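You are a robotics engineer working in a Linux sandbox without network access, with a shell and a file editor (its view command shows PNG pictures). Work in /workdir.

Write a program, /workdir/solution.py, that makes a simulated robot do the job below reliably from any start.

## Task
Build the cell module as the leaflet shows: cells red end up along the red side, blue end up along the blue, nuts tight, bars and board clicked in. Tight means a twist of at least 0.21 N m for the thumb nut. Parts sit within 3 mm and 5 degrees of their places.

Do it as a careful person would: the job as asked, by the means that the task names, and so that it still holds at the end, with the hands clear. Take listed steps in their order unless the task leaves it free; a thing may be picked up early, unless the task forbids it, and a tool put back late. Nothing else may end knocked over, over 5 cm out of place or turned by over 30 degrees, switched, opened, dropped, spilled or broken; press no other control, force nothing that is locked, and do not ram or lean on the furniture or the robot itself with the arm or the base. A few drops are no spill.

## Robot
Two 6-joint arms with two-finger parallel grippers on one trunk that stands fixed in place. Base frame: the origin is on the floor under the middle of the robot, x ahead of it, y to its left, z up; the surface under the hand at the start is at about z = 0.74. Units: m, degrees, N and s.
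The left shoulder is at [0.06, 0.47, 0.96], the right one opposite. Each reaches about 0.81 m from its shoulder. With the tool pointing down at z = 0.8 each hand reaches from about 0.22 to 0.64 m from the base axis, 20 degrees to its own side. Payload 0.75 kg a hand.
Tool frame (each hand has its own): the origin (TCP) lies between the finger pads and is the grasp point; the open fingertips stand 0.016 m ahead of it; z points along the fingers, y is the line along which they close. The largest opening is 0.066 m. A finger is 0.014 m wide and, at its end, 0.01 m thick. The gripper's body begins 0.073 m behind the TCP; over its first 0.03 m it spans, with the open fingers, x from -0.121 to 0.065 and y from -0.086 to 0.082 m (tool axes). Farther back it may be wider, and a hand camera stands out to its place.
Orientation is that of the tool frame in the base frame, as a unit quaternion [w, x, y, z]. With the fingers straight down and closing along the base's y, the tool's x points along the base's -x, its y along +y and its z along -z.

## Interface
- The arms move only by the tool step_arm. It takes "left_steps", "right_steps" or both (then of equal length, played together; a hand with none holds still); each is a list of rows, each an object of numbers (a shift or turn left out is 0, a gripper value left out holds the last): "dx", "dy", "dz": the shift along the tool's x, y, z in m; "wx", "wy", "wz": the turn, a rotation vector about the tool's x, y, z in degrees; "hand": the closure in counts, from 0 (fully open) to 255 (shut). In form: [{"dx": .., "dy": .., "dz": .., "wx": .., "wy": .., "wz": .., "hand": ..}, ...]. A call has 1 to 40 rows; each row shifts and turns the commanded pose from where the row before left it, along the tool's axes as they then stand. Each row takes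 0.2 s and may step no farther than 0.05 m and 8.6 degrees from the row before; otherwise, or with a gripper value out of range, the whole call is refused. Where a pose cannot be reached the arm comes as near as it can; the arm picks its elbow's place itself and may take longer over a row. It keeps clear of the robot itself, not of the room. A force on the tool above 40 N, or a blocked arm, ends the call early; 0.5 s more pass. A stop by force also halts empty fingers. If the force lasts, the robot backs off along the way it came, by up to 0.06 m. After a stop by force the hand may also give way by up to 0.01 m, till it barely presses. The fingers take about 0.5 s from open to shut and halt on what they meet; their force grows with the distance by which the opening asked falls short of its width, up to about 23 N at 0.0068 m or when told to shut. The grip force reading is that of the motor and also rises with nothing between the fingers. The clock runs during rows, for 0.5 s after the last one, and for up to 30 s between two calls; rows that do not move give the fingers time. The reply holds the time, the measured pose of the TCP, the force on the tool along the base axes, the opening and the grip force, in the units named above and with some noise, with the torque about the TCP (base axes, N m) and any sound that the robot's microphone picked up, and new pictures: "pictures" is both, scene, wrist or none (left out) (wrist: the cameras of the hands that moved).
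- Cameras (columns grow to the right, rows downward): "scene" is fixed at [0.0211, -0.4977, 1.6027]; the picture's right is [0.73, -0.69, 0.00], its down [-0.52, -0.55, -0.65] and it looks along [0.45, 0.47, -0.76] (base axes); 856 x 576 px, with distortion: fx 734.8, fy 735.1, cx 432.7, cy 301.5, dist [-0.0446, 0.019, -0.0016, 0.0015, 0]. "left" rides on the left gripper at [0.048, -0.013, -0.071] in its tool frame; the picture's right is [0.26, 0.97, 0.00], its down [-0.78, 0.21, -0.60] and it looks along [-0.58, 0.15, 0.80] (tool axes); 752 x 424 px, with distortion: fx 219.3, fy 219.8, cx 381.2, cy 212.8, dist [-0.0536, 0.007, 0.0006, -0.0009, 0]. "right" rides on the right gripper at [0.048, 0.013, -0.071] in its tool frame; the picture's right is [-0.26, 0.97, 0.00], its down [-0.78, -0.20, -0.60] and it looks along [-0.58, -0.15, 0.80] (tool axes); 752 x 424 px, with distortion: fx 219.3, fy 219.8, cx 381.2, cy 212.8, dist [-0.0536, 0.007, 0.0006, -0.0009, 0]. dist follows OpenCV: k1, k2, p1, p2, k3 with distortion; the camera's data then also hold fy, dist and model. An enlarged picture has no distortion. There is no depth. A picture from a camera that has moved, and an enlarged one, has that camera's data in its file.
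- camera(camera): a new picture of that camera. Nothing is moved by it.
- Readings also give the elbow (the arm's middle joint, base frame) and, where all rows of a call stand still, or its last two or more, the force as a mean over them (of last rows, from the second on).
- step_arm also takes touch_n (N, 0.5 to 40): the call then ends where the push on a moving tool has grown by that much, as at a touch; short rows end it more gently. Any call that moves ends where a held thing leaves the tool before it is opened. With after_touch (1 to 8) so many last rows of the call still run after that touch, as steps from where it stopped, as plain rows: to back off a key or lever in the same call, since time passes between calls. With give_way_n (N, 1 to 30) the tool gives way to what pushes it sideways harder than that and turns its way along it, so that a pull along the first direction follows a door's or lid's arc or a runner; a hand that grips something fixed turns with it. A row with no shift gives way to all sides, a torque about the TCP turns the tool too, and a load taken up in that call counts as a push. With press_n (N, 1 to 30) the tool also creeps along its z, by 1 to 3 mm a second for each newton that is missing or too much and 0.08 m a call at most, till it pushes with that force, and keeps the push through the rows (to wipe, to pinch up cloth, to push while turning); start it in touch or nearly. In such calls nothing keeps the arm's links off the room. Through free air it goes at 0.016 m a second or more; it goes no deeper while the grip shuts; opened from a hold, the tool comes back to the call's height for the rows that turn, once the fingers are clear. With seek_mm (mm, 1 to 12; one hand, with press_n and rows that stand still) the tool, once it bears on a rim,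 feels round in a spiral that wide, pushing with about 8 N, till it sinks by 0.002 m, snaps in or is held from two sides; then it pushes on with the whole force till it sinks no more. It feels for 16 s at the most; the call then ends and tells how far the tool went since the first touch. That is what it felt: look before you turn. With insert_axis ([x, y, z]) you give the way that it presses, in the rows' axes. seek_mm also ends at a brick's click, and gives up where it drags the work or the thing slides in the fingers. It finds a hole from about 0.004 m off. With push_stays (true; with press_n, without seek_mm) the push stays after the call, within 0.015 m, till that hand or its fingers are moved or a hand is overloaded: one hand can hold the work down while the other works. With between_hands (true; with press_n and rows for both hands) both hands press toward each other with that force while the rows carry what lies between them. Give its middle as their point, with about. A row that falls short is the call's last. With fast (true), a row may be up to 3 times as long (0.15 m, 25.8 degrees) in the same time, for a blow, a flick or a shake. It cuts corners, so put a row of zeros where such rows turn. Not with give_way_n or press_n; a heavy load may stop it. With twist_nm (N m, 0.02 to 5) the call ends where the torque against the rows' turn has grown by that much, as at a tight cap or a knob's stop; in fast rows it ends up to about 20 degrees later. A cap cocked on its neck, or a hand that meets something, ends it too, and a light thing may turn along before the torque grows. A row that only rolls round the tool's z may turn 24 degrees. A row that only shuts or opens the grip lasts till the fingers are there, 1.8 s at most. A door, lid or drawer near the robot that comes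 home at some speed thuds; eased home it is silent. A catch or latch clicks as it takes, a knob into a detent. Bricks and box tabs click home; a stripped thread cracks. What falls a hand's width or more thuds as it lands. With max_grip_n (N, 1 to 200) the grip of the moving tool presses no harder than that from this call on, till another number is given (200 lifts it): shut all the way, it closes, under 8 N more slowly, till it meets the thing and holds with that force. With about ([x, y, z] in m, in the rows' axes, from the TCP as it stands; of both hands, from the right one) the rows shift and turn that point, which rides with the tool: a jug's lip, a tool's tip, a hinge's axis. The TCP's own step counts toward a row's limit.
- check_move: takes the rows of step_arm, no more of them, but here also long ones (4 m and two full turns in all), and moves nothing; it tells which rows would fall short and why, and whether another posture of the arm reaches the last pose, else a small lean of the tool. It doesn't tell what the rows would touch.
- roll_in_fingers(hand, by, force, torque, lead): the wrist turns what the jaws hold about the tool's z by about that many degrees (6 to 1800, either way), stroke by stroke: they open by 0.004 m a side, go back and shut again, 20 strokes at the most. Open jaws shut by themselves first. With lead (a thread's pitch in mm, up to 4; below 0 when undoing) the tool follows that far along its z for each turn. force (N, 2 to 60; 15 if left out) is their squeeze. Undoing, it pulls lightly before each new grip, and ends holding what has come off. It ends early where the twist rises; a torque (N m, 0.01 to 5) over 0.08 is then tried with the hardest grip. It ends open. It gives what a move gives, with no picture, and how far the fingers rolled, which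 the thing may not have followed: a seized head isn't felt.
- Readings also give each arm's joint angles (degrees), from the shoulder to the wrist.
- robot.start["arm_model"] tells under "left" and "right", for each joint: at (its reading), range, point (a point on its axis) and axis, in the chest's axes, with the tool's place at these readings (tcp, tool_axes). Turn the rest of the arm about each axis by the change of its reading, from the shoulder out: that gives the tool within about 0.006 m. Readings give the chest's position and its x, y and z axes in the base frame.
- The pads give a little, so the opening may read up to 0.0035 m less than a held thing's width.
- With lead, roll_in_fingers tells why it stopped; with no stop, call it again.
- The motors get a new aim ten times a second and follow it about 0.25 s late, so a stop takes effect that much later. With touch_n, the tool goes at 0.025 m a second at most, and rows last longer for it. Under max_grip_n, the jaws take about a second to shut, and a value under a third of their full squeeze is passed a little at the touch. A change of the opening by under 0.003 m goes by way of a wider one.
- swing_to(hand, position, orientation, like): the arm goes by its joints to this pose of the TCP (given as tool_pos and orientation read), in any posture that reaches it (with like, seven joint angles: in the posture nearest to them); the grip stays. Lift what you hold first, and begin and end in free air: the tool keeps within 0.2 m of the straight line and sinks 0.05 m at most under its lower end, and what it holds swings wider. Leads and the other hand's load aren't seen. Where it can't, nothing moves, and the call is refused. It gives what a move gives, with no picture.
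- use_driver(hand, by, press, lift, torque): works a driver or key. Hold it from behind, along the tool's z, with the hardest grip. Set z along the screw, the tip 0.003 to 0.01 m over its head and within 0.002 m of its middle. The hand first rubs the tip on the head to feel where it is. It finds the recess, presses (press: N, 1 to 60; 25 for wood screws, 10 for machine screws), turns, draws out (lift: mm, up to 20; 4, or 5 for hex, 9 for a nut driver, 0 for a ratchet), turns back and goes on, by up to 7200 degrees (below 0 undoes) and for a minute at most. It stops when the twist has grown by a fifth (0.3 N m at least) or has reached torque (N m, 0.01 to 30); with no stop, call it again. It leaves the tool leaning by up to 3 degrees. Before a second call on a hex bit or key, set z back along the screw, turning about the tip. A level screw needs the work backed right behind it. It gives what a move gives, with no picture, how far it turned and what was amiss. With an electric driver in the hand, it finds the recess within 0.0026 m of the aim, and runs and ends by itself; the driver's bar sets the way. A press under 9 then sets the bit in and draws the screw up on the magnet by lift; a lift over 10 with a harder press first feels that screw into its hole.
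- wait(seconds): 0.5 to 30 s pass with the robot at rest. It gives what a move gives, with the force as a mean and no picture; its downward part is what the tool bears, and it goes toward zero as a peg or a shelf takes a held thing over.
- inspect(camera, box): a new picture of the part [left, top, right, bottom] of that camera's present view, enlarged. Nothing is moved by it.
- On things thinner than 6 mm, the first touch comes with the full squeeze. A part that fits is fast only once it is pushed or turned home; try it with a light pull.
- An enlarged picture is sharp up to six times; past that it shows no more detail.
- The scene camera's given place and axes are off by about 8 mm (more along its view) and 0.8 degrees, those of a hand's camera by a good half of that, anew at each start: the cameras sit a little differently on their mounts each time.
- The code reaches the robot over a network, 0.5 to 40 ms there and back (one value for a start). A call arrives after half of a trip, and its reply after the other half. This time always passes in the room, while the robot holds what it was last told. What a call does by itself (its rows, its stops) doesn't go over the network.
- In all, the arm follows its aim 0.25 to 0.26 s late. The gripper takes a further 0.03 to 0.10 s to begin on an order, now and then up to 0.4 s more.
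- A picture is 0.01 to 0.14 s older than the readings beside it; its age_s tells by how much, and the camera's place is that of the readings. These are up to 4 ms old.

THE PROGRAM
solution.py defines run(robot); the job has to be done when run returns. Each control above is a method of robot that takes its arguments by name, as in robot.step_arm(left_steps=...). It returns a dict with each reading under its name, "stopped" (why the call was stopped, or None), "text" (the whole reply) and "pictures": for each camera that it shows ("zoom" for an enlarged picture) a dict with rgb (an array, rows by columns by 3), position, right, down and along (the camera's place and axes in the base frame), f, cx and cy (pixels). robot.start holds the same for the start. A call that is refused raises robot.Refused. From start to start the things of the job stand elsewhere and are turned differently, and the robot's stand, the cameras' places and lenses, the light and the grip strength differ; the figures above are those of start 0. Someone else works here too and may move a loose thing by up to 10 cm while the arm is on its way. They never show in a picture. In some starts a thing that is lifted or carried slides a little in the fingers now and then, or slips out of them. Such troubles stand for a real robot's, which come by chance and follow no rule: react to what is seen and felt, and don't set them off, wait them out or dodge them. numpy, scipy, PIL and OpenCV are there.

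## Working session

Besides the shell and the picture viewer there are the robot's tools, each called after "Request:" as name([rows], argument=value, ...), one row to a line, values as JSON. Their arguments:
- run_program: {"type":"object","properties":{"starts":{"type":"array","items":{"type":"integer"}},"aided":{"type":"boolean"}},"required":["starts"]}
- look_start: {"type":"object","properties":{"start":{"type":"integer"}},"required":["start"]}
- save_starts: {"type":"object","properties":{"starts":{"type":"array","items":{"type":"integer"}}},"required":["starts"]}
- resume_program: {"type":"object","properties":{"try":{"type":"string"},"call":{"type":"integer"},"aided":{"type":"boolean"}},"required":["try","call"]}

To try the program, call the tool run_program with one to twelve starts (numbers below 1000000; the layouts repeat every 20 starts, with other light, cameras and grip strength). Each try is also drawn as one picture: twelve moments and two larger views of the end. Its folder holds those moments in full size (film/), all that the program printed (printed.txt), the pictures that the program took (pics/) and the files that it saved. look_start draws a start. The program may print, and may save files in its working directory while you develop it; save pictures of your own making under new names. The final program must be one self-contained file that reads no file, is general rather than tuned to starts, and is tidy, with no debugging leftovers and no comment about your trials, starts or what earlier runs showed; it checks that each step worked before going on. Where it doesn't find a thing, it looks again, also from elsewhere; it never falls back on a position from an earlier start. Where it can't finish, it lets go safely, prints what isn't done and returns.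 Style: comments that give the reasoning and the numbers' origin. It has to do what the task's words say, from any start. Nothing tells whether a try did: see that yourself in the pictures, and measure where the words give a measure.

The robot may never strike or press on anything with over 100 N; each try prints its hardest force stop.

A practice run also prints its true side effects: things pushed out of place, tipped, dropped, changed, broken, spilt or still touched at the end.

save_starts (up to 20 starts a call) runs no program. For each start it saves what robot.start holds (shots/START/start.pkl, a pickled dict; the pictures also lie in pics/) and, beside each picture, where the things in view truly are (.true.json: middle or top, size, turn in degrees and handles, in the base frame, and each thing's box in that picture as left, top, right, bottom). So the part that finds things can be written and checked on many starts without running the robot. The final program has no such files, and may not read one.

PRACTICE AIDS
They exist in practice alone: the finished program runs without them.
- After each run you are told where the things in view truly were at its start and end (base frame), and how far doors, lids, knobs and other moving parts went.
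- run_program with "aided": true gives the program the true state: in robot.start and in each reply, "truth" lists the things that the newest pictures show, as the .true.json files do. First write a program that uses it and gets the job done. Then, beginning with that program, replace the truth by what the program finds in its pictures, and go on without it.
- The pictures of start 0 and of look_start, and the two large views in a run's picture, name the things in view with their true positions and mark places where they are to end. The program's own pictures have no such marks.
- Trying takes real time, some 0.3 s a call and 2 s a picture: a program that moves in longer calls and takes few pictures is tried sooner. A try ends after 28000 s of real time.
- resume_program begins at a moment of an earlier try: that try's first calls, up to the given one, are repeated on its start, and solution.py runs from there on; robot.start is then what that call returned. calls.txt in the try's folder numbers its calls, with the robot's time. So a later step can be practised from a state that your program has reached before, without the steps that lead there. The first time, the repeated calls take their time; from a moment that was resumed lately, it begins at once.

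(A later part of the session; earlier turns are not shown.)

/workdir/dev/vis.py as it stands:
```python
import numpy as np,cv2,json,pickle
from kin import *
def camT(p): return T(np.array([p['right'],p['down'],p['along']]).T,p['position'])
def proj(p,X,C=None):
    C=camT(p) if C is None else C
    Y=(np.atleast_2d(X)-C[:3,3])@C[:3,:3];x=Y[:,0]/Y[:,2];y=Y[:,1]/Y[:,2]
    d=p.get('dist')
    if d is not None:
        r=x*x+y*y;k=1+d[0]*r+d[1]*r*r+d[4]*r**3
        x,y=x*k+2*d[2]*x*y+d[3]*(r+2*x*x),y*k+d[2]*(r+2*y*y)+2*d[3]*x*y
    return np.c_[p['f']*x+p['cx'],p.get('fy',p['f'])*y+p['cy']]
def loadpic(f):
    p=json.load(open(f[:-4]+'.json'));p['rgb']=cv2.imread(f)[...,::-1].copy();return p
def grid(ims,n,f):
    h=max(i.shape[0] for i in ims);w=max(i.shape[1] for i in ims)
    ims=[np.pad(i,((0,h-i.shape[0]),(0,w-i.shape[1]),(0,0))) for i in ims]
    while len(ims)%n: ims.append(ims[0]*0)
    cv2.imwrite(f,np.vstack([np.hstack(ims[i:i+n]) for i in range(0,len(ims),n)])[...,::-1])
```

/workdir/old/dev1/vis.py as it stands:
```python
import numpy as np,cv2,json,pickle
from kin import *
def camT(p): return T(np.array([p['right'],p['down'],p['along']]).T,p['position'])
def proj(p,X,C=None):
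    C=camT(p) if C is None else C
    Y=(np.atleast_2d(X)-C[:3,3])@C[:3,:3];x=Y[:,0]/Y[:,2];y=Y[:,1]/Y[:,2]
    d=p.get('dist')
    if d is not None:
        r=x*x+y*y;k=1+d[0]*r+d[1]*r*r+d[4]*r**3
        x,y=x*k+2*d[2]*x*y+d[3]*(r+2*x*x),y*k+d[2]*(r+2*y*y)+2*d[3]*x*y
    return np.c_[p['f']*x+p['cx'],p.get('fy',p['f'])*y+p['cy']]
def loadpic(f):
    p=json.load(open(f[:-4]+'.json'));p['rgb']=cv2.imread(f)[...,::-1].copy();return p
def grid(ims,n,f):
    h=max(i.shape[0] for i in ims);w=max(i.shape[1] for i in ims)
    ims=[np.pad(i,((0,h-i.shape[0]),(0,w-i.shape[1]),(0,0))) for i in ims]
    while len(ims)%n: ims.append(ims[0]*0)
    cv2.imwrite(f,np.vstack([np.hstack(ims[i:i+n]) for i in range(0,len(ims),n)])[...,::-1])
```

```bash
cd /workdir; sed -n 1,330p src/p9_job.py
```

```text
# ---------------------------------------------------------------- the job

# Spots on a hand's own side (x, y), with the camera's distance and the hand's roll for each. The first
# five cover the work area; the others look behind things and out to the table's edges.
SURVEY = ((0.37, 0.04, 0.36, 0), (0.6, 0.04, 0.36, 30), (0.57, 0.33, 0.35, -45), (0.38, 0.33, 0.36, -100),
          (0.45, 0.14, 0.3, 80))
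SEARCH = SURVEY + ((0.28, 0.12, 0.3, -60), (0.3, 0.5, 0.34, 0), (0.55, 0.52, 0.34, 40), (0.7, 0.3, 0.32, 0),
                   (0.68, 0.1, 0.3, -50), (0.5, 0.0, 0.28, -90), (0.5, 0.25, 0.28, 100))
# In mm: the top's upper face over the table, the height over it at which a nut meets the thread, and its pitch.
DECK, THREAD, LEAD = 80.9, 8, 1.25
# A stroke of three quarters of a turn: the jaws then shut across any offset that the last stroke
# had along them, so the nut stays on the wrist's axis and the module isn't walked over the table.
STROKE = 270 * DEG
# In N m. The task asks for 0.21 at the nut, and the wrist's reading includes up to 0.15 of friction.
# A weak grip may slip on the nut before TIGHT is read; a reading that stays over FIRM then has to do.
TIGHT, FIRM = 0.4, 0.3
# The parts that click in, and where they are pressed.
CLICKING = {"red bar": "bar's back", "blue bar": "bar's back", "board": "board's edge"}


class Seat:
    """A part's place in the module: its pose on the holder, how far below its rim that lies (both
    given in mm), and the push in N that takes it home."""

    def __init__(self, kind, place, depth, force, rest=np.eye(4)):
        self.kind, self.local, self.rest = kind, shift(*np.array(place) * MM) @ rest, rest
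        self.depth, self.force, self.part = depth * MM, force, None


def leaflet_steps():
    """The leaflet's steps, in order; the seats within one step may be filled in any order."""
    return {
        "cooling strip": [Seat("strip", (0, 0, 6), 14, 4)],
        "cells, red end up": [Seat("cell", (x, -SOCKETS_Y, 6), 14, 4) for x in SOCKETS_X],
        "cells, blue end up": [Seat("cell", (x, SOCKETS_Y, 6), 14, 4, FLIP) for x in SOCKETS_X],
        "top holder": [Seat("top", (0, 0, 68), 21, 6)],
        "nuts": [Seat("nut", (s * STUDS_X, 0, DECK + THREAD), 7.5, 4) for s in SIDES],
        "bars": [Seat("red bar", (0, -FRAMES_Y, DECK), 4.8, 18), Seat("blue bar", (0, FRAMES_Y, DECK), 4.8, 18)],
        "board": [Seat("board", (0, 0, 89), 10, 18)],
    }


class Job:
    def __init__(self, robot):
        self.robot, self.world, self.steps = robot, Map(), leaflet_steps()
        self.arms = [Arm(robot, self.world, side) for side in ("left", "right")]
        self.arms[0].other, self.arms[1].other = self.arms[::-1]
        self.to_do, self.clues, self.shunned, self.missing = list(self.steps), [], [], 0

    @property
    def holder(self):
        if self.world.lacks("holder"):
            raise Trouble("the black holder isn't to be seen")
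        return self.world.parts("holder")[0]

    def loose(self, kind):
        return [part for part in self.world.parts(kind) if part.parent is None]

    def filled(self, kinds):
        return [seat for step in self.steps.values() for seat in step if seat.part and seat.kind in kinds]

    def snaps(self):
        return sum(arm.snaps for arm in self.arms)

    def note(self, *words):
        pass

    def show(self, view):
        pass

    # ------------------------------------------------------------ looking

    def look(self, arm):
        return self.world.study(arm.view(), fallen=True)

    def look_at(self, arm, spot, distance, roll):
        """Bring a camera over a spot on the table, if the arm can. Returns whether it did."""
        tool = arm.viewpoint(np.array([*spot[:2], TABLE]), distance, roll * arm.outward * DEG)
        if tool is not None:
            arm.travel(tool, 0, hand=None if arm.held else WIDEST)
        return tool is not None

    def nearest_arm(self, spot):
        return self.arms[int(spot[1] < 0)]

    def survey(self):
        """Each hand maps its half of the table, which also calibrates its arm and camera."""
        for arm in self.arms[::-1]:
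            for n, (x, y, distance, roll) in enumerate(SURVEY):
                if self.look_at(arm, (x, arm.outward * y), distance, roll):
                    view = arm.view()
                    if n in (0, 3):
                        arm.find_mount(view)
                    self.world.study(view)

    def lacking(self):
        return sum(self.world.lacks(kind) for kind in SHAPES if kind != "leaflet")

    def search(self):
        """Look for what the map lacks: first where it was last known to be, then all over the table."""
        views = [(self.nearest_arm(spot), spot, 0.33, roll) for spot in self.clues for roll in (0, 80, -80)]
        arms = self.arms if self.clues and self.clues[0][1] > 0 else self.arms[::-1]
        for places in (SEARCH[:len(SURVEY)], SEARCH[len(SURVEY):]):
            views += [(arm, (x, arm.outward * y), distance, roll) for arm in arms for x, y, distance, roll in places]
        self.clues = []
        for arm, spot, distance, roll in views:
            if self.lacking() and self.look_at(arm, spot, distance, roll):
                self.look(arm)
        self.missing = self.lacking()
        self.note("searched", [kind for kind in SHAPES if self.world.lacks(kind)])

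    def watch(self, arm, table=True):
        """Look at the held part and at what lies under it on the table. If it doesn't show where it was,
        it has slid in the fingers, so it is sought farther afield. Returns the view."""
        view = arm.view()
        if not (arm.held in self.world.study(view, fallen=True) if table else self.world.locate(view, arm.held) == THERE):
            doubt = self.world.doubt.copy()
            self.loosen_held(arm, 5 * MM, 10 * DEG)
            if self.world.locate(view, arm.held, strict=True) != THERE:
                self.world.doubt = doubt
            self.note("slid?", gap(arm.held.local, inv(arm.grasp.local)), self.world.doubt is not doubt)
        return view

    def check_module(self, arm):
        """If the last picture didn't show the module where the map has it, find it anew from above."""
        bodies = [self.holder] + [seat.part for seat in self.filled(["top"])]
        verdicts = [self.world.verdicts.get(part, UNSEEN) for part in bodies]
        members = [part for part, verdict in self.world.verdicts.items() if verdict == THERE and part.parent in bodies]
        if THERE in verdicts or max(verdicts) == UNSEEN or len(members) > 2 * (GONE in verdicts):
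            return
        for slide, roll in itertools.product((0.008, 0.025, 0.06), (0, 70)):
            if self.look_at(arm, self.holder.middle, 0.36, roll) and self.world.seek(arm.view(), bodies[-1], slide):
                self.look(arm)
                break
        raise Trouble("the module wasn't where it had been seen")

    # ------------------------------------------------------------ taking and leaving

    def approach(self, arm, part, way, opening):
        """Look at a part before the hand comes nearer: it may have been moved, or another put beside it."""
        where = part.middle
        self.look(arm)
        if part not in self.world.parts():
            self.clues.append(where)
            raise Trouble(f"the {part.kind} was no longer where it had been seen")
        if not clearance(Solid(hand_shape(round(opening / MM) - 4), part.pose @ way), self.world.solids(but=[part])):
            raise Trouble(f"there was no room for the fingers beside the {part.kind}")

    def take(self, arm, part, station, grasp):
        tool = station.best(arm, grasp)[1]
        opening, way = grasp.opening(tool, station.where, True), inv(part.pose) @ tool
        arm.travel(tool, 0.11, hand=WIDEST)
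        self.approach(arm, part, way, opening)
        arm.descend(part.pose @ way, 0.036, 0.11, hand=opening)
        self.approach(arm, part, way, opening)
        arm.descend(part.pose @ way, 0.008, 0.036, pace=0.008)
        arm.descend(part.pose @ way, 0, 0.008, pace=0.004)
        self.close_on(arm, part, grasp, opening)
        arm.descend(arm.tool.pose, 0.03, 0, pace=0.008)
        self.watch(arm)

    def close_on(self, arm, part, grasp, opening):
        """The jaws centre the part and square it up; along the pads it stays where it was."""
        ideal, pinch = inv(grasp.local), shift(*grasp.pinch)
        off = min((gap(inv(arm.tool.pose) @ part.pose @ same @ pinch, ideal @ pinch) for same in alike(part.kind)),
                  key=norm)
        arm.grip(0)
        self.note("took", part.kind, off, arm.opening)
        if not arm.grips(grasp.width):
            arm.grip(opening)
            raise Trouble(f"the {part.kind} wasn't between the fingers")
        arm.held, arm.grasp = part, grasp
        local = nudged(ideal @ pinch, off * (1, 0, 1, 0, 1, 0)) @ inv(pinch)
        self.world.attach(part, arm.tool, local, np.zeros((6, 6)))
        self.loosen_held(arm, 1.2 * MM, 2.5 * DEG)

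    def loosen_held(self, arm, slide, pivot):
        """A held part can slide along the pads and pivot between them; it gives little in other ways."""
        lever = carry(arm.held.local[:3, 3] - PINCH)
        twist = 0.8 if arm.held.kind.endswith("bar") else 0.15
        doubt = spread(slide, 0.15 * slide, slide, 0.15 * pivot, pivot, twist * pivot)
        self.world.loosen(arm.held, lever @ doubt @ lever.T)

    def let_go(self, arm, parent, where, doubt):
        """Leave the held part at a pose in the parent's frame."""
        arm.relax()
        part, arm.held = arm.held, None
        arm.grip(arm.grasp.width + 5.5 * MM)
        self.world.attach(part, parent, where, doubt)
        return part

    def set_down(self, arm, station):
        part = arm.held
        where = station.best(arm, arm.grasp)[1] @ inv(arm.grasp.local)
        arm.travel(where @ inv(part.local), 0.075)
        self.loosen_held(arm, MM, 2 * DEG)
        if not self.world.bare(self.watch(arm), Solid(part.shape, where)):
            self.shunned.append(where[:3, 3])
            raise Trouble(f"something lay where the {part.kind} was to be put down")
        arm.descend(where @ inv(part.local), 6 * MM, 0.075)
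        arm.sink(where @ inv(part.local), 2)
        where[:2, 3] += (part.middle - apply(where, part.shape.middle))[:2]
        self.let_go(arm, None, where, flat_doubt(2 * MM, 2 * DEG))
        arm.descend(arm.tool.pose, 0.035, 0, pace=0.008)
        self.look(arm)

    def hand_over(self, giver, grasp, offer, way):
        """Turn a part over: the other hand takes it from another side."""
        taker, part = giver.other, giver.held
        way, opening = giver.grasp.local @ way, min(grasp.width + 0.012, WIDEST)
        giver.travel(offer, 0)
        self.loosen_held(giver, MM, 2 * DEG)
        self.watch(giver, table=False)
        taker.parked = False
        taker.swing(part.pose @ way @ shift(z=-STANDOFF), hand=WIDEST)
        giver.offering = True
        try:
            for back in (0.04, 0.01):
                view = taker.view()
                self.world.locate(view, part)
                self.show(view)
                taker.glide(part.pose @ way @ shift(z=-back), pace=0.008, hand=opening)
            taker.glide(part.pose @ way, pace=0.004)
            self.close_on(taker, part, grasp, opening)
        finally:
            # Whichever hand is left without the part draws back, before the other moves.
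            giver.offering, idle = False, giver if taker.held else taker
            idle.held = None
            idle.grip(idle.opening + 0.009)
            idle.glide(idle.tool.pose @ shift(z=-0.05), pace=0.01, free=False)
            idle.park()

    def insert(self, arm, seat, station):
        """Steer the held part into its seat by sight; where it lands on the rim, lift it and aim anew."""
        part, local = arm.held, inv(self.holder.pose) @ station.best(arm, arm.grasp)[1] @ inv(arm.grasp.local)

        allowance = np.zeros(2)

        def aim(y=0.0):
            return self.holder.pose @ shift(*allowance + (0, y)) @ local @ inv(part.local)

        def misfit():
            return both(self.holder.pose[:3, :3].T) @ gap(part.pose @ inv(seat.rest), self.holder.pose @ local @ inv(seat.rest))

        # A cell passes the ledge of the cooling strip's pad 3 mm out from its socket.
        aside = 3 * MM * np.sign(seat.local[1, 3]) if seat.kind == "cell" else 0
        high, low = 0.075 if seat.kind == "cell" else seat.depth + 0.04, seat.depth + 0.014
        arm.travel(aim(aside), high)
        self.loosen_held(arm, MM, 2 * DEG)
        self.watch(arm)
        self.check_module(arm)
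        arm.descend(aim(aside), low, high)
        for _ in range(8):
            self.watch(arm)
            arm.descend(aim(), seat.depth + 6 * MM, low, pace=0.004)
            self.note("above", misfit())
            self.misfit = misfit
            snaps = arm.snaps
            height = arm.sink(aim(), seat.force, seat.depth)
            self.misfit = None
            self.note("sunk", misfit(), arm.snaps - snaps)
            if arm.snaps > snaps:
                break
            arm.relax()
            self.world.loosen(self.holder, flat_doubt(MM, 0.7 * DEG))
            self.loosen_held(arm, 0.7 * MM, 2 * DEG)
            self.watch(arm)
            self.note("seen", misfit())
            if -5 * MM < misfit()[2] < min(3 * MM, seat.depth / 3):
                break
            # Friction makes the hand stray the same way in each descent.
            allowance[:] = np.clip(allowance - 0.3 * misfit()[:2], -1.5 * MM, 1.5 * MM)
            arm.descend(aim(), low + 0.01, height, pace=0.004)
            arm.descend(aim(), low, low + 0.01, pace=0.004)
        else:
            raise Trouble(f"the {seat.kind} wouldn't go in")
        seat.part = self.let_go(arm, self.holder, local, spread(*[0.5 * MM] * 3, DEG, DEG, 0.5 * DEG))
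        arm.descend(arm.tool.pose, 0.035, 0, pace=0.008)
        self.look(arm)
        self.note("left", misfit(), "verdict", self.world.verdicts.get(part), self.snaps())
        self.confirm(arm, seat)

    def confirm(self, arm, seat):
        """A part that the last picture doesn't show in its seat is looked for there from other sides,
        and counts as lost if that seat is seen to be empty."""
        part, verdicts = seat.part, [self.world.verdicts.get(seat.part, UNSEEN)]
        for roll in (0, 70, -70):
            if THERE not in verdicts and self.look_at(arm, part.middle, 0.33, roll):
                self.look(arm)
                self.check_module(arm)
                verdicts.append(self.world.verdicts.get(part, UNSEEN))
        if THERE not in verdicts and GONE in verdicts:
            self.lose(part)
            seat.part = None
            raise Trouble(f"the {seat.kind} didn't stay in its seat")

    def lose(self, part):
        self.clues.append(part.middle)
        self.world.remove(part)

    def press(self, seat):
        """Press a part home with fingers that hold nothing; a hand that grips it easily tears the catch open."""
        part = seat.part
        station = Station(CLICKING[seat.kind], part.pose, self.world.solids(but=[part]), seating=True)
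        cost, arm, grasp = choose(self.arms, [station])
        if cost == np.inf:
            raise Trouble(f"no hand can press on the {seat.kind}")
        way = inv(part.pose) @ station.best(arm, grasp)[1]
        arm.travel(part.pose @ way, 0.04, hand=WIDEST)
        self.look(arm)
        self.check_module(arm)
        arm.descend(part.pose @ way, 0.008, 0.04, pace=0.006, hand=grasp.width)
        height = arm.sink(part.pose @ way, seat.force)
        arm.descend(arm.tool.pose, 0.035, 0, pace=0.006)
        self.note("pressed", seat.kind, arm.side, grasp.tilt, grasp.width, height, self.snaps())

    # ------------------------------------------------------------ the nuts

    def loosen_module(self, pivot, slide, spin):
        lever = carry(self.holder.pose[:3, 3] - pivot)
        self.world.loosen(self.holder, lever @ spread(slide, slide, 0, 0, 0, spin) @ lever.T)

    def draw_near(self, seat):
        """A nut needs an upright hand. Where neither reaches so far, pull the module nearer by that stud."""
        def pinch():
            return apply(self.holder.pose, (seat.local[0, 3], 0, 0.095))

        arm = min(self.arms, key=lambda arm: norm((pinch() - arm.chain.foot()[:3, 3])[:2]))
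```

```bash
cd /workdir; sed -n 331,620p src/p9_job.py; cat dev/build.py dev/ed.py
```

```text
        away = (pinch() - arm.chain.foot()[:3, 3]) * (1, 1, 0)
        # An upright hand reaches 0.59 m at the studs' height, and works well up to 0.02 m short of that.
        if norm(away) < 0.578:
            return
        for tilt in np.arange(8, 41, 4) * DEG:
            way = hand_pose((0, 0, 0), np.arctan2(away[1], away[0]), tilt) @ shift(*-PINCH)
            if arm.strain(shift(*pinch()) @ way) < 1:
                break
        arm.travel(shift(*pinch()) @ way, 0.06, hand=0.045)
        self.look(arm)
        arm.descend(shift(*pinch()) @ way, 0, 0.06, pace=0.008)
        arm.grip(0)
        before = apply(arm.tool.pose, PINCH)
        arm.glide(shift(*-(norm(away) - 0.565) * unit(away)) @ arm.tool.pose, pace=0.003, free=False)
        arm.relax()
        # The module's drag pulls the soft arm aside, so it counts where the hand got to.
        moved = (apply(arm.tool.pose, PINCH) - before) * (1, 1, 0)
        self.holder.correct(np.r_[moved, 0, 0, 0])
        self.loosen_module(pinch(), 5 * MM, 0.3 * DEG * norm(moved) / MM)
        self.note("drawn", arm.opening, moved)
        arm.grip(0.045)
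        arm.descend(arm.tool.pose, 0.09, 0)
        self.look(arm)

    def slack(self, nut):
        """How far a nut still stands over the top."""
        return nut.local[2, 3] - DECK * MM

    def screw(self, seat, leave=None):
        """Turn a nut down till it leaves no more than so much slack or, without that, till it is tight."""
        self.draw_near(seat)
        nut, grasp = seat.part, grasps("nut")[0]
        cost, arm, _ = choose(self.arms, [Station("nut", nut.pose, [], seating=True)], grasp)
        if cost == np.inf:
            raise Trouble("no hand can stand upright over a nut")

        def over(spot, wrist):
            # 3 mm higher than on the table, so that the fingertips clear the bars' frames.
            tool = shift(*spot[:2], nut.pose[2, 3] + 3 * MM) @ grasp.local
            return tool @ pose(rz(wrist - arm.solve(tool)[5]))

        # The camera tells the nut's height best with the top in the same picture.
        inward = self.holder.pose @ seat.local @ pose(rz(np.pi * (seat.local[0, 3] > 0))) @ grasp.local
        inward, opening = np.clip(arm.solve(inward)[5], -STROKE / 2, STROKE / 2), grasp.width + 0.012
        arm.travel(over(nut.middle, inward), 0.04, hand=opening)
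        self.look(arm)
        self.check_module(arm)
        arm.descend(over(nut.middle, inward), 0.012, 0.04, pace=0.008)
        anchor = None
        for _ in range(16):
            self.look(arm)
            self.note("slack", self.slack(nut) / MM, self.holder.pose[:3, 3], yaw_of(self.holder.pose) / DEG)
            if leave is not None and self.slack(nut) < leave:
                return
            arm.roll(-STROKE / 2 - arm.chain.q[5], 22 * DEG)
            spot = nut.middle if anchor is None else (arm.chain.tool_at(anchor) @ arm.tool.local)[:3, 3]
            base = over(spot, -STROKE / 2)
            arm.descend(base, 0, arm.height_over(base), pace=0.004)
            arm.grip(0)
            anchor = arm.chain.q if anchor is None else anchor
            self.note("grip", arm.opening, gap(arm.tool.pose, base))
            if not arm.grips(grasp.width):
                arm.grip(opening)
                raise Trouble("the nut wasn't between the fingers")
            begin = arm.chain.q[5]
            tight = self.stroke(arm, base, near=self.slack(nut) < 2 * MM and leave is None)
            nut.correct(np.r_[0, 0, -LEAD * MM * (arm.chain.q[5] - begin) / (2 * np.pi), 0, 0, 0])
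            self.world.loosen(nut, spread(0, 0, 0.5 * MM, 0, 0, 0))
            self.loosen_module(nut.pose[:3, 3], MM, (4 if tight else 1) * DEG)
            arm.relax()
            arm.grip(opening)
            arm.descend(arm.tool.pose, 0.013, 0, pace=0.006)
            arm.roll(inward - arm.chain.q[5], 22 * DEG)
            if tight:
                self.look(arm)
                self.note("done", self.slack(nut) / MM, self.holder.pose[:3, 3], yaw_of(self.holder.pose) / DEG)
                # The camera tells the slack to about a millimetre.
                if self.slack(nut) < 2 * MM:
                    return
                raise Trouble("a nut jammed on its way down")
        raise Trouble("a nut wouldn't run down")

    def stroke(self, arm, base, near):
        """Turn the gripped nut by one stroke. While it runs free, that goes in one sweep, under a light
        push that starts the thread; after that in short steps, reading the twist. Returns whether it is tight."""
        if not near:
            arm.push(base, 3)
            if not arm.roll(STROKE, 15 * DEG, 0.15):
                return False
        height, firm = arm.height_over(base), 0
        while arm.chain.q[5] < STROKE / 2:
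            arm.roll((8 if arm.twist() < 0.18 else 3) * DEG, 4.1 * DEG)
            self.note("  ", arm.chain.q[5] / DEG, arm.twist())
            firm += arm.twist() > FIRM
            # Pads that slip on the nut also let the hand sink, and it must stay over the bars' frames.
            sunk = height - arm.height_over(base) > 2.5 * MM
            if arm.twist() > TIGHT or firm > 20 or sunk:
                self.note("firm", firm, height, arm.height_over(base))
                return arm.twist() > TIGHT or firm > 2
        return False

    # ------------------------------------------------------------ routes

    def target(self, seat):
        solids = self.world.solids(but=[arm.held for arm in self.arms])
        return Station(seat.kind, self.holder.pose @ seat.local, solids, seat.depth + 0.012, seating=True)

    def spots(self, part, rest):
        """Stations in the middle of the table at which a part can be left with room all round it."""
        others, points = self.world.solids(but=[part]), apply(rest, part.shape.points)
        outline = np.array([(x, y, 0.01) for x, y in itertools.product(*np.linspace(points.min(0), points.max(0), 4).T[:2])])
        places = np.array(list(itertools.product(np.arange(0.34, 0.57, 0.03), np.arange(-0.45, 0.46, 0.03), [TABLE])))
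        upright = part.kind in ROUND and abs(rest[2, 2]) > 0.9
        for yaw in [0] if upright else np.arange(0, 360 if part.kind == "top" else 180, 30) * DEG:
            covered = (places[:, None] + outline @ rz(yaw).T).reshape(-1, 3)
            room = np.min([solid.distance(covered) for solid in others]
                          + [norm((covered - spot)[:, :2], axis=1) for spot in self.shunned], 0)
            for place in places[room.reshape(len(places), -1).min(1) > 0.03]:
                yield Station(part.kind, pose(rz(yaw), place) @ rest, others)

    def by_way_of_table(self, part, seat, target, arms, before=(), only=None):
        """Cost, arm, grasp and first spot of the best way to the seat with a stop on the table, or else
        with two, for these arms and the stations that they serve first."""
        # The board can't stand by itself.
        spots = list(self.spots(part, seat.rest)) if part.kind != "board" else []
        for station, arm, grasp in itertools.product(before, arms, grasps(part.kind)):
            station.best(arm, grasp)
        best = best_stop(arms, before, spots, target, only)
        for last in sorted(spots, key=lambda spot: least(self.arms, [spot, target]))[:12:4]:
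            onward = choose(self.arms, [last, target])[0] + DETOUR
            if best[0] == np.inf and onward < np.inf:
                cost, *way = best_stop(arms, before, spots, last, only)
                best = (cost + onward, *way)
        return best

    def takings(self, taker, target):
        """The grasps with which a hand may take a part over, with the cost from there on, best first."""
        ideal, listed = choose(self.arms, [target])[0], []
        for grasp in grasps(target.kind):
            if (target.where @ grasp.local)[2, 2] < -0.8:
                by_table = np.inf if target.kind == "board" else ideal + DETOUR + 1
                listed.append((grasp.cost + min(target.best(taker, grasp)[0], by_table), grasp))
        return [entry for entry in sorted(listed, key=first) if entry[0] < np.inf]

    def by_way_of_hands(self, source, target, giver):
        """Cost, arm and grasp of the best way to take up a part that the other hand has to take over."""
        best, takings = (np.inf, None, None), self.takings(giver.other, target)
        for bound, _, grasp in sorted(choices([giver], [source], None), key=first):
            if takings and bound + takings[0][0] + 2 * DETOUR < best[0]:
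                onward = next((cost for cost, taking in takings if passes(grasp, taking)), np.inf)
                best = min(best, (grasp.cost + source.best(giver, grasp)[0] + onward + 2 * DETOUR, giver, grasp), key=first)
        return best

    def fetch(self, seat):
        """Take up the loose part that is the easiest to bring to this seat."""
        if seat.kind == "nut":
            self.draw_near(seat)
        target = self.target(seat)
        sources = {part: Station(part.kind, part.pose, self.world.solids(but=[part]), picking=True)
                   for part in self.loose(seat.kind)}
        parts = sorted(sources, key=lambda part: least(self.arms, [sources[part]]))
        ready = [part for part in parts if part.pose[:3, 2] @ target.where[:3, 2] > 0.9]
        nearest = sorted(parts, key=lambda part: least(self.arms, [sources[part], target]))
        routes = [choose(self.arms, [sources[part], target]) + (part,) for part in nearest[:3]]
        for n, part in enumerate(ready[:3]):
            if min(map(first, routes)) > choose(self.arms, [target])[0] + DETOUR + 2 + 10 * n:
                routes.append(self.by_way_of_table(part, seat, target, self.arms, [sources[part]])[:3] + (part,))
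        for part in [part for part in parts if part not in ready][:3]:
            routes += [self.by_way_of_hands(sources[part], target, arm) + (part,) for arm in self.arms]
        cost, arm, grasp, part = min(routes, key=first, default=(np.inf, None, None, None))
        if cost == np.inf:
            raise Trouble(f"no {seat.kind} lies where a hand can take it")
        self.note("fetch", seat.kind, arm.side, grasp.tilt, "cost", cost, part.middle)
        self.take(arm, part, sources[part], grasp)

    def deliver(self, arm, seat):
        """Bring the held part one leg nearer to its seat."""
        target, detour = self.target(seat), (np.inf,)
        cost = choose([arm], [target], arm.grasp)[0]
        if cost > choose(self.arms, [target])[0] + DETOUR and (target.where @ arm.grasp.local)[2, 2] < -0.5:
            detour = self.by_way_of_table(arm.held, seat, target, [arm], only=arm.grasp)
        self.note("deliver", arm.side, arm.grasp.tilt, cost, detour[0])
        if detour[0] < cost:
            return self.set_down(arm, detour[3])
        if cost < np.inf:
            return self.insert(arm, seat, target)
        for _, grasp in self.takings(arm.other, target):
            cost, offer, way = meeting(arm, grasp) if passes(arm.grasp, grasp) else (np.inf, None, None)
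            if cost < np.inf:
                return self.hand_over(arm, grasp, offer, way)
        raise Trouble(f"there is no way to bring the {seat.kind} to its seat")

    # ------------------------------------------------------------ the whole of it

    def recover(self):
        """After a trouble: forget what has fallen from a hand, and lift the hands clear."""
        for arm in self.arms:
            if arm.held:
                arm.grip(0)
                if arm.empty():
                    self.lose(arm.held)
                    arm.held = None
            arm.rise()

    def persist(self, action, *arguments, tries=5):
        """Do something, and after a trouble recover and do it again."""
        for attempt in range(tries):
            try:
                if attempt:
                    self.recover()
                return action(*arguments)
            except (Trouble, self.robot.Refused) as trouble:
                self.note("TROUBLE", trouble)
                last = trouble
        raise Trouble(str(last))

    def advance(self, seat):
        holding = [arm for arm in self.arms if arm.held]
        if holding:
            return self.deliver(holding[0], seat)
        self.missing = min(self.missing, self.lacking())
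        if self.lacking() > self.missing or not self.loose(seat.kind):
            self.search()
        self.fetch(seat)

    def fill(self, seat):
        """A part takes five legs at the most; the others are for one that slips out on the way."""
        for _ in range(20):
            if seat.part:
                return
            self.mark()
            self.persist(self.advance, seat)
        raise Trouble(f"the {seat.kind} didn't get to its seat")

    def mark(self):
        pass

    def click_in(self, seat):
        """Each of these parts has to have snapped once more than it has popped. While the count is
        short, they are pressed, the latest first and most often."""
        self.fill(seat)
        filled = self.filled(CLICKING)
        for suspect in ([seat] * 2 + filled[::-1]) * 3:
            if self.snaps() < len(filled):
                self.mark()
                self.persist(self.press, suspect)
        if self.snaps() < len(filled):
            raise Trouble(f"the {seat.kind} wouldn't stay clicked in")

    def fasten(self, one, other):
        """One nut alone would tip the top up at the far stud, so the first is left a turn short till the
        second is tight. Tightening either adds to the load on both; the last pass proves it."""
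        for seat, leave in ((one, 1.3 * MM), (other, None), (one, None), (other, None)):
            self.fill(seat)
            self.mark()
            self.persist(self.screw, seat, leave)

    def build(self):
        self.persist(self.survey)
        while self.to_do:
            seats = self.steps[self.to_do[0]]
            if seats[0].kind == "nut":
                self.fasten(*seats)
            for seat in seats:
                (self.click_in if seat.kind in CLICKING else self.fill)(seat)
            self.to_do.pop(0)

    def put_away(self):
        """Leave on the table whatever a hand still holds, and take both hands out of the way."""
        self.recover()
        for arm in self.arms:
            if arm.held:
                spots = [spot for rest, _, _ in RESTS[arm.held.kind] for spot in self.spots(arm.held, rest)]
                spots.sort(key=lambda spot: least([arm], [spot], arm.grasp))
                spot = next((spot for spot in spots if spot.best(arm, arm.grasp)[0] < np.inf), None)
                if spot:
                    self.set_down(arm, spot)
        for arm in self.arms:
            arm.park()


def run(robot):
    job = Job(robot)
    for stage in (job.build, functools.partial(job.persist, job.put_away)):
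        try:
            stage()
        except Trouble as trouble:
            print(f"Stopped: {trouble}.")
    print("Not done: " + "; ".join(job.to_do) + "." if job.to_do else "The module is built.")
"""concatenate src/p*.py without the dev hooks -> /workdir/final.py (copy to solution.py to use)"""
import glob,re,sys
text=''.join(open(f).read() for f in sorted(glob.glob('/workdir/src/p*.py')))
hooks='note|show|mark|report|report_bare|step_note'
text=re.sub(r'\n    def (%s)\(self.*\):\n        pass\n'%hooks,'',text)
text=re.sub(r'(?m)^ +(self|self\.world|arm)\.(%s)\(.*\)\n'%hooks,'',text)
text=re.sub(r'(?m)^ +self\.misfit = .*\n','',text)
text=re.sub(r'(?m)^ +part\.score = .*\n','',text)
text=re.sub(r'(?m)^.*# dev\n','',text)
compile(text,'final','exec')
open('/workdir/final.py','w').write(text)
print(len(text.split('\n')),'lines; long:',[i+1 for i,l in enumerate(text.split('\n')) if len(l)>120])
print([l for l in text.split('\n') if re.search(r'\.(%s)\(|def (%s)\('%(hooks,hooks),l)])
def sub(f,a,b,n=1):
    f=f if '/' in f or f.endswith('.py') else __import__('glob').glob(f'/workdir/src/{f}*.py')[0]
    s=open(f).read();assert s.count(a)==n,(f,a,s.count(a));open(f,'w').write(s.replace(a,b))
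def cut(f,a,b,new):
    f=f if '/' in f or f.endswith('.py') else __import__('glob').glob(f'/workdir/src/{f}*.py')[0]
    s=open(f).read();assert s.count(a)==1,(f,a,s.count(a));i=s.index(a);j=s.index(b,i+1) if b else len(s);open(f,'w').write(s[:i]+new+s[j:])
```

```bash
cd /workdir; cat dev/harness.py dev/core.py dev/L dev/S; cat dev/snap.py dev/t13.py; ls dev
```

```text
"""dev-only: logging robot, overlays, checkpoints"""
import sys,time,pickle,os,traceback,re
sys.path.insert(0,'/workdir/dev')
os.environ['OMP_NUM_THREADS']=os.environ['OPENBLAS_NUM_THREADS']='1'
import core
from core import *
LOG=None
def fmt(x):
    if isinstance(x,np.ndarray) and x.shape==(6,): return '[%.1f %.1f %.1f|%.1f %.1f %.1f]'%tuple(x*[1e3,1e3,1e3,57.3,57.3,57.3])
    if isinstance(x,np.ndarray) and x.shape==(3,): return '(%.1f %.1f %.1f)'%tuple(x*1e3)
    if isinstance(x,float): return '%.4g'%x
    if isinstance(x,str) and 'clock' in x: return short(x)
    return str(x)
def short(t): return ' / '.join(l for l in t.split('\n') if l.strip() and not re.match(r'(left_|right_|chest|clock|(left|right) joints allow)',l))[:400]
def log(*a): print(*map(fmt,a),file=LOG,flush=True)
class Spy:
    def __init__(s,r,n=0): s.r=r;s.start=r.start;s.Refused=r.Refused;s.n=n;s.clock=0
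    def __getattr__(s,name):
        f=getattr(s.r,name)
        def g(**k):
            s.n+=1;r=f(**k);s.clock=r.get('clock',s.clock)
            if name=='inspect' and 'heard' in r['text']: log('  !#%d'%s.n,'inspect',re.findall('heard.*',r['text']))
            if name not in('inspect',):
                side=k.get('hand') or ('left' if 'left_steps' in k else 'right')
                o={a:b for a,b in k.items() if not a.endswith('_steps') and a not in('position','orientation','like','insert_axis','hand')}
                t=short(r['text'])
                print('  #%d t=%.0f'%(s.n,s.clock),name,side[0],len(k.get(side+'_steps',[])),o or '',r[side+'_tool_pos'],'F',r[side+'_ft_force'],'w',r[side+'_grip_width'],t,file=CALLS,flush=True)
                if 'heard' in t or r['stopped']: log('  !#%d'%s.n,t)
            return r
        return g
M=[];R=[]
def marks(o):
    if not len(o.points) or not hasattr(o,'weights'): return np.zeros((0,3))
    m=o.misses()[0];return np.c_[o.view.project(apply(o.solid.pose,o.points)),np.where(o.weights>0,np.where(abs(m)<1.5,0,1),2)]
def report(self,view,part,o,ag,shown,me):
    new=getattr(part,'score',0)
    if part is not None: part.score=0
    if not new or ag>.7: M.append(marks(o))
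    if part is not None and (new and ag>.7 or not new and (ag<.7 or me<.5 or part.parent is not None and not isinstance(part.parent,Part))): R.append('%s%s=%.2f/%.2f/%.1f'%('+'*bool(new),part.kind,ag,me,shown))
Map.report=report
Map.report_slide=lambda p,b,o,r:log("   SLIDE#%d"%SPY[0].n,p.kind,b[0,3]*1e3,"%.2f->%.2f"%(o.agreement(),r.agreement()),len(o.points),len(r.points))
Map.report_bare=lambda s,*a:log("   bare",*a)
_study=Map.study;SPY=[None]
def show(view):
    im=view.rgb.copy();im[view.free==0]=im[view.free==0]//4*3+(20,0,0)
    for m in M:
        for x,y,c in m: cv2.circle(im,(int(x*16),int(y*16)),11,[(0,255,0),(255,255,0),(255,0,255)][int(c)],-1,cv2.LINE_AA,4)
    cv2.putText(im,str(SPY[0].n),(5,20),0,.7,(0,255,255),2)
    cv2.imwrite('o%04d.jpg'%SPY[0].n,im[...,::-1],[1,88])
def study(self,view,*a,**k):
    before=self.parts();r=_study(self,view,*a,**k);show(view)
    gone=[p.kind for p in before if p not in self.parts()]
    if R or gone: log('   look#%d'%SPY[0].n,len(r),*R,('GONE',gone) if gone else '')
    M.clear();R.clear();return r
def jshow(self,view): show(view);log('   look#%d'%SPY[0].n,*R);M.clear();R.clear()
Job.show=jshow
_view_of=Limb.view_of;JOB=[None]
def view_of(self,picture):
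    if JOB[0]: dump((JOB[0],self.side,picture),'s%04d.pkl'%SPY[0].n)
    return _view_of(self,picture)
Limb.view_of=view_of
Map.study=study
Job.note=lambda self,*a:log('%d t=%.0f'%(SPY[0].n,SPY[0].clock),*a)
def step_note(self,goal):
    m=getattr(JOB[0],'misfit',None)
    if m: print('      goal %.1f'%(goal*1e3),fmt(m()),file=CALLS,flush=True)
Arm.step_note=step_note
class P(pickle.Pickler):
    def persistent_id(s,o):
        if isinstance(o,Spy): return 'robot'
        if isinstance(o,Shape): return ('shape',[k for k in SHAPES if SHAPES[k] is o][0])
        if isinstance(o,Grasp): return ('grasp',o.kind,grasps(o.kind).index(o))
class U(pickle.Unpickler):
    def persistent_load(s,i): return SPY[0] if i=='robot' else SHAPES[i[1]] if i[0]=='shape' else grasps(i[1])[i[2]]
def dump(o,f):
    job=JOB[0];job.misfit=None;t=job.world.templates;job.world.templates={}
    for a in job.arms: a.reply={k:v for k,v in a.reply.items() if k!='pictures'}
    P(open(f,'wb')).dump(o);job.world.templates=t
def checkpoint(job): dump(job,'ck%04d.pkl'%SPY[0].n);log('CHECKPOINT',SPY[0].n)
Job.mark=lambda self:checkpoint(self)
def whole(robot,resume=None):
    job=begin(robot,resume)
    if resume: Job.survey=lambda self:None
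    for stage in (job.build,functools.partial(job.persist,job.put_away)):
        try: stage()
        except Trouble as t: log('STOPPED',t);print('Stopped',t)
        except Exception: log(traceback.format_exc());print('CRASH')
    log('END',job.to_do,job.snaps(),'cpu %.0f'%time.process_time());print('left',job.to_do)
def begin(robot,resume=None):
    global LOG,CALLS
    LOG=open('log.txt','w');CALLS=open('spy.txt','w');SPY[0]=Spy(robot)
    if resume:
        SPY[0].n=int(re.search(r'ck(\d+)',resume).group(1));JOB[0]=U(open('/workdir/runs/'+resume,'rb')).load()
    else: JOB[0]=Job(SPY[0])
    return JOB[0]
import glob
for _f in sorted(glob.glob('/workdir/src/p*.py')): exec(compile(open(_f).read(),_f,'exec'))
np.set_printoptions(precision=4,suppress=True,linewidth=200)
#!/bin/bash
cat /workdir/runs/$1_start$2/log.txt | grep -v CHECKP | awk '{ if ($3 ~ /^-?[0-9]/ && NF==4) printf "%s:%.2f ", $3,$4; else print }' | cut -c1-${3:-1200}
#!/bin/bash
# summary of a run: troubles, sounds, end
for d in /workdir/runs/$1_start*; do echo "== $(basename $d)"; grep -E "TROUBLE|STOPPED|END|Error|searched|pop|crack|thud|drawn" $d/log.txt | cut -c1-${2:-150} | head -${3:-14}; done
from harness import *
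import harness
class Dummy: n=0;clock=0
SPY[0]=Dummy();harness.LOG=sys.stdout
def snap(run,start,n):
    job,side,pic=U(open(f'/workdir/runs/{run}_start{start}/s{n:04d}.pkl','rb')).load();SPY[0].n=n
    return job,[a for a in job.arms if a.side==side][0],pic
"""replay the survey of each start with the current code; report the calibration's size"""
from snap import *
import glob,io
os.chdir('/tmp');harness.show=lambda v:None
S=[]
_s=Map.surprise
def sur(self,*a): r=_s(self,*a);S.append(r);return r
Map.surprise=sur
for d in sorted(glob.glob('/workdir/runs/02[12]_start*'))[int(sys.argv[1])::2]:
    run,start=d.split('/')[-1].split('_start');fs=sorted(glob.glob(d+'/s00*.pkl'))[:10];job=None;S.clear();harness.LOG=io.StringIO()
    for k,f in enumerate(fs):
        old,oarm,pic=snap(run,start,int(f[-8:-4]))
        job=job or old;arm=[a for a in job.arms if a.side==oarm.side][0]
        for a,b in zip(job.arms,old.arms): a.follow(pose_in(oarm.reply,a.side));a.opening=b.opening
        v=arm.view_of(pic)
        if k%5 in(0,3): arm.find_mount(v)
        job.world.study(v)
    last=snap(run,start,int(sorted(glob.glob(d+'/s0*.pkl'))[-1][-8:-4]))[0]
    f=lambda j:' '.join('%.1f'%np.abs(a.chain.errors/np.sqrt(np.diag(Chain.DOUBT))).max() for a in j.arms)
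    print(run,start,'new',f(job),'old',f(old),'last',f(last),'lack',job.lacking(),[k for k in SHAPES if job.world.lacks(k)],'surprise',np.sort(S)[-4:].round(),flush=True)
D.pkl
L
S
__pycache__
build.py
core.py
d1.py
dims.py
dims2.py
ed.py
f1.py
f2.py
fing.pkl
fing.py
harness.py
kin.py
lp.py
m2.py
meas.py
mock.py
n1.py
n2.py
n3.py
o.py
q1.py
q2.py
r1.py
r2.py
rs.py
s1.py
s2.py
s3.py
s4.py
s5.py
s6.py
sc.pkl
snap.py
t1.py
t10.py
t11.py
t12.py
t13.py
t2.py
t3.py
t4.py
t5.py
t6.py
t7.py
t8.py
t9.py
tv.py
vis.py
```

```bash
cd /workdir; cat dev/mock.py; cat dev/o.py dev/rs.py
```

```text
"""kinematic dry run of the planner on saved layouts, with the true map and no pictures"""
from tv import *
import sys,traceback
class Mock:
    Refused=Exception
    def __init__(s,st):
        s.start=st;s.p={k:pose_in(st,k) for k in('left','right')};s.w={k:.066 for k in s.p};s.rows=0;s.job=None;s.low=1;s.where=''
    def reply(s):
        r={'stopped':None,'text':''}
        for k,p in s.p.items():
            r[k+'_tool_pos']=p[:3,3];r[k+'_orientation']=np.roll(Rotation.from_matrix(p[:3,:3]).as_quat(),1);r[k+'_grip_width']=s.w[k];r[k+'_joint angles']=[0]*7
        return r
    def swing_to(s,**k): return s.reply()
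    def step_arm(s,**k):
        for side in s.p:
            for row in k.get(side+'_steps',[]):
                d=np.array([row.get(n,0) for n in('dx','dy','dz','wx','wy','wz')]);s.rows+=1
                assert norm(d[:3])<.05 and norm(d[3:])<8.6
                s.p[side]=s.p[side]@pose(turn(d[3:]*DEG),d[:3])
                if 'hand' in row: s.w[side]=.066*(1-row['hand']/255) if row['hand']<255 else s.width
                if CHECK:
                    arm=[a for a in s.job.arms if a.side==side][0]
                    hand=Solid(hand_shape(round(s.w[side]/MM)),s.p[side])
                    obs=[p.snapshot() for p in s.job.world.parts() if p not in(arm.held,arm.other.held,s.part)]
                    c=clearance(hand,obs+[Solid(hand_shape(round(s.w[arm.other.side]/MM)),s.p[arm.other.side])])
                    if c<s.low: s.low=c;s.where=[f.name for f in traceback.extract_stack() if 'p9' in f.filename][-1]+':'+s.kind
        return s.reply()
import os;CHECK=int(os.environ.get('CHECK',0));TOPPLE=int(os.environ.get('TOPPLE',0))
Arm.BIAS=Arm.BAND=np.zeros(6)
Arm.learn_friction=lambda *a:None
def sink(self,base,force,*a): self.glide(base);self.snaps+=force>10;return 0.
Arm.sink=sink
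Arm.view=lambda *a:None;Map.bare=lambda *a:True;Job.check_module=lambda *a:None;Job.screw=lambda s,seat,l:s.draw_near(seat)
Arm.roll=lambda *a:None;Job.confirm=lambda *a:None
Map.study=lambda self,*a,**k:self.parts();Map.locate=lambda *a,**k:THERE
_c=Job.close_on
def close_on(self,arm,part,grasp,*a): self.robot.width=grasp.width-MM;return _c(self,arm,part,grasp,*a)
Job.close_on=close_on
_t=Job.take
def take(self,arm,part,*a): self.robot.part=part;return _t(self,arm,part,*a)
Job.take=take
def go(i):
    st=pickle.load(open(f'/workdir/shots/{i}/start.pkl','rb'));R=Mock(st);job=R.job=Job(R);out=[];t=time.time();R.part=None
    for p in truth(i): job.world.add(p,np.eye(6)*1e-8)
    def note(self,*a):
        if a[0]=='TROUBLE': out.append(' !%s '%a[1])
        if a[0]=='fetch': out.append(' %s:'%(a[1][:2]))
        if a[0]=='deliver': out.append('>%s%d'%(a[1][0],a[2])+('T' if a[4]<a[3] else 'H' if a[3]==np.inf else '(%.0f)'%a[3]*int(a[3]>4)))
    Job.note=note
    if TOPPLE:
        for k in('strip','red bar','board','nut','cell'):
            p=job.world.parts(k)[0];p.local=pose(rz(yaw_of(p.pose)),[*p.pose[:2,3],TABLE])@RESTS[k][-1][0]
            if k=='board': job.world.remove(job.world.parts('stand')[0])
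    Job.survey=Job.search=lambda s:None
    _f=Job.fill
    def fill(s,seat): R.kind=seat.kind;_f(s,seat)
    Job.fill=fill
    try: job.build();job.put_away()
    except Trouble as e: out.append(' STOP %s '%e)
    Job.fill=_f
    print(i,'%.0fs rows %.0fs low %.1f %s'%(time.time()-t,R.rows*.2,R.low/MM,R.where),''.join(out),flush=True)
if __name__=='__main__':
    for i in (map(int,sys.argv[1:]) if sys.argv[1:] else range(20)): go(i)
import sys,cv2,numpy as np,glob,os
from vis import grid
d=glob.glob(f'/workdir/runs/{sys.argv[1]}_start{sys.argv[2]}')[0]
have=np.array([int(f[-8:-4]) for f in glob.glob(d+'/o*.jpg')])
ims=[cv2.imread(f'{d}/o{have[np.abs(have-int(n)).argmin()]:04d}.jpg')[...,::-1] for n in sys.argv[3:]]
grid(ims,2,'/workdir/v/a.png')
"""re-study snapshots: rs.py run start n [run start n ...] -> v/a.png"""
from snap import *
from vis import grid
import glob
os.chdir('/tmp');ims=[];a=sys.argv[1:]
for run,start,n in zip(a[::3],a[1::3],a[2::3]):
    have=np.array([int(f[-8:-4]) for f in glob.glob(f'/workdir/runs/{run}_start{start}/s[0-9]*.pkl')]);n=int(have[np.abs(have-int(n)).argmin()])
    job,arm,pic=snap(run,start,n);v=arm.view_of(pic);job.world.study(v,True)
    if arm.held: log('held',gap(arm.held.local,inv(arm.grasp.local)))
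    ims.append(cv2.imread('/tmp/o%04d.jpg'%n)[...,::-1])
grid(ims,2,'/workdir/v/a.png')
```

```bash
cd /workdir; dev/S 022 170 16
```

```text
== 022_start21
  !#950 heard: pop
END [] 3 cpu 166
== 022_start22
314 t=523 TROUBLE the cell wasn't between the fingers
328 t=547 TROUBLE the cell wasn't between the fingers
342 t=571 TROUBLE the cell wasn't between the fingers
356 t=594 TROUBLE the cell wasn't between the fingers
570 t=962 TROUBLE the top was no longer where it had been seen
573 t=967 searched []
615 t=1027 drawn 0.0071 (-33.6 -12.8 0.0)
END [] 3 cpu 211
== 022_start23
39 t=108 TROUBLE the left arm was stopped: stopped in row 8 (left hand): the held thing left the tool; the commanded pose is now the measured one
45 t=127 searched []
201 t=340 TROUBLE the right arm was stopped: stopped in row 5 (right hand): the force on the tool passed its limit at 40 N (the readings are from after the stop); the com
231 t=369 TROUBLE the right arm was stopped: stopped in row 1 (right hand): the force on the tool passed its limit at 40 N (the readings are from after the stop); the com
286 t=423 TROUBLE the right arm was stopped: stopped in row 1 (right hand): the force on the tool passed its limit at 40 N (the readings are from after the stop); the com
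342 t=479 TROUBLE the right arm was stopped: stopped in row 1 (right hand): the force on the tool passed its limit at 40 N (the readings are from after the stop); the com
450 t=588 TROUBLE the cell wouldn't go in
STOPPED the cell wouldn't go in
END ['cells, red end up', 'cells, blue end up', 'top holder', 'nuts', 'bars', 'board'] 0 cpu 94
== 022_start24
219 t=364 TROUBLE the cell wasn't between the fingers
233 t=387 TROUBLE the cell wasn't between the fingers
247 t=409 TROUBLE the cell wasn't between the fingers
261 t=432 TROUBLE the cell wasn't between the fingers
275 t=454 TROUBLE the cell wasn't between the fingers
STOPPED the cell wasn't between the fingers
END ['cells, blue end up', 'top holder', 'nuts', 'bars', 'board'] 0 cpu 72
== 022_start25
29 t=88 TROUBLE the strip was no longer where it had been seen
END [] 3 cpu 194
== 022_start26
END [] 3 cpu 167
== 022_start28
932 t=1391 drawn 0.0284 (-4.1 -12.9 0.0)
END [] 3 cpu 200
== 022_start34
402 t=704 TROUBLE the top was no longer where it had been seen
556 t=936 searched []
END [] 3 cpu 181
== 022_start36
42 t=143 searched []
47 t=153 TROUBLE the strip was no longer where it had been seen
END [] 3 cpu 189
== 022_start37
378 t=635 TROUBLE the top was no longer where it had been seen
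END [] 3 cpu 162
== 022_start38
  !#982 heard: pop
END [] 3 cpu 187
== 022_start39
44 t=142 searched []
47 t=154 TROUBLE the strip was no longer where it had been seen
78 t=254 searched []
120 t=319 TROUBLE the cell slipped out of the left hand
124 t=324 searched []
  !#916 heard: pop
END [] 3 cpu 201
```

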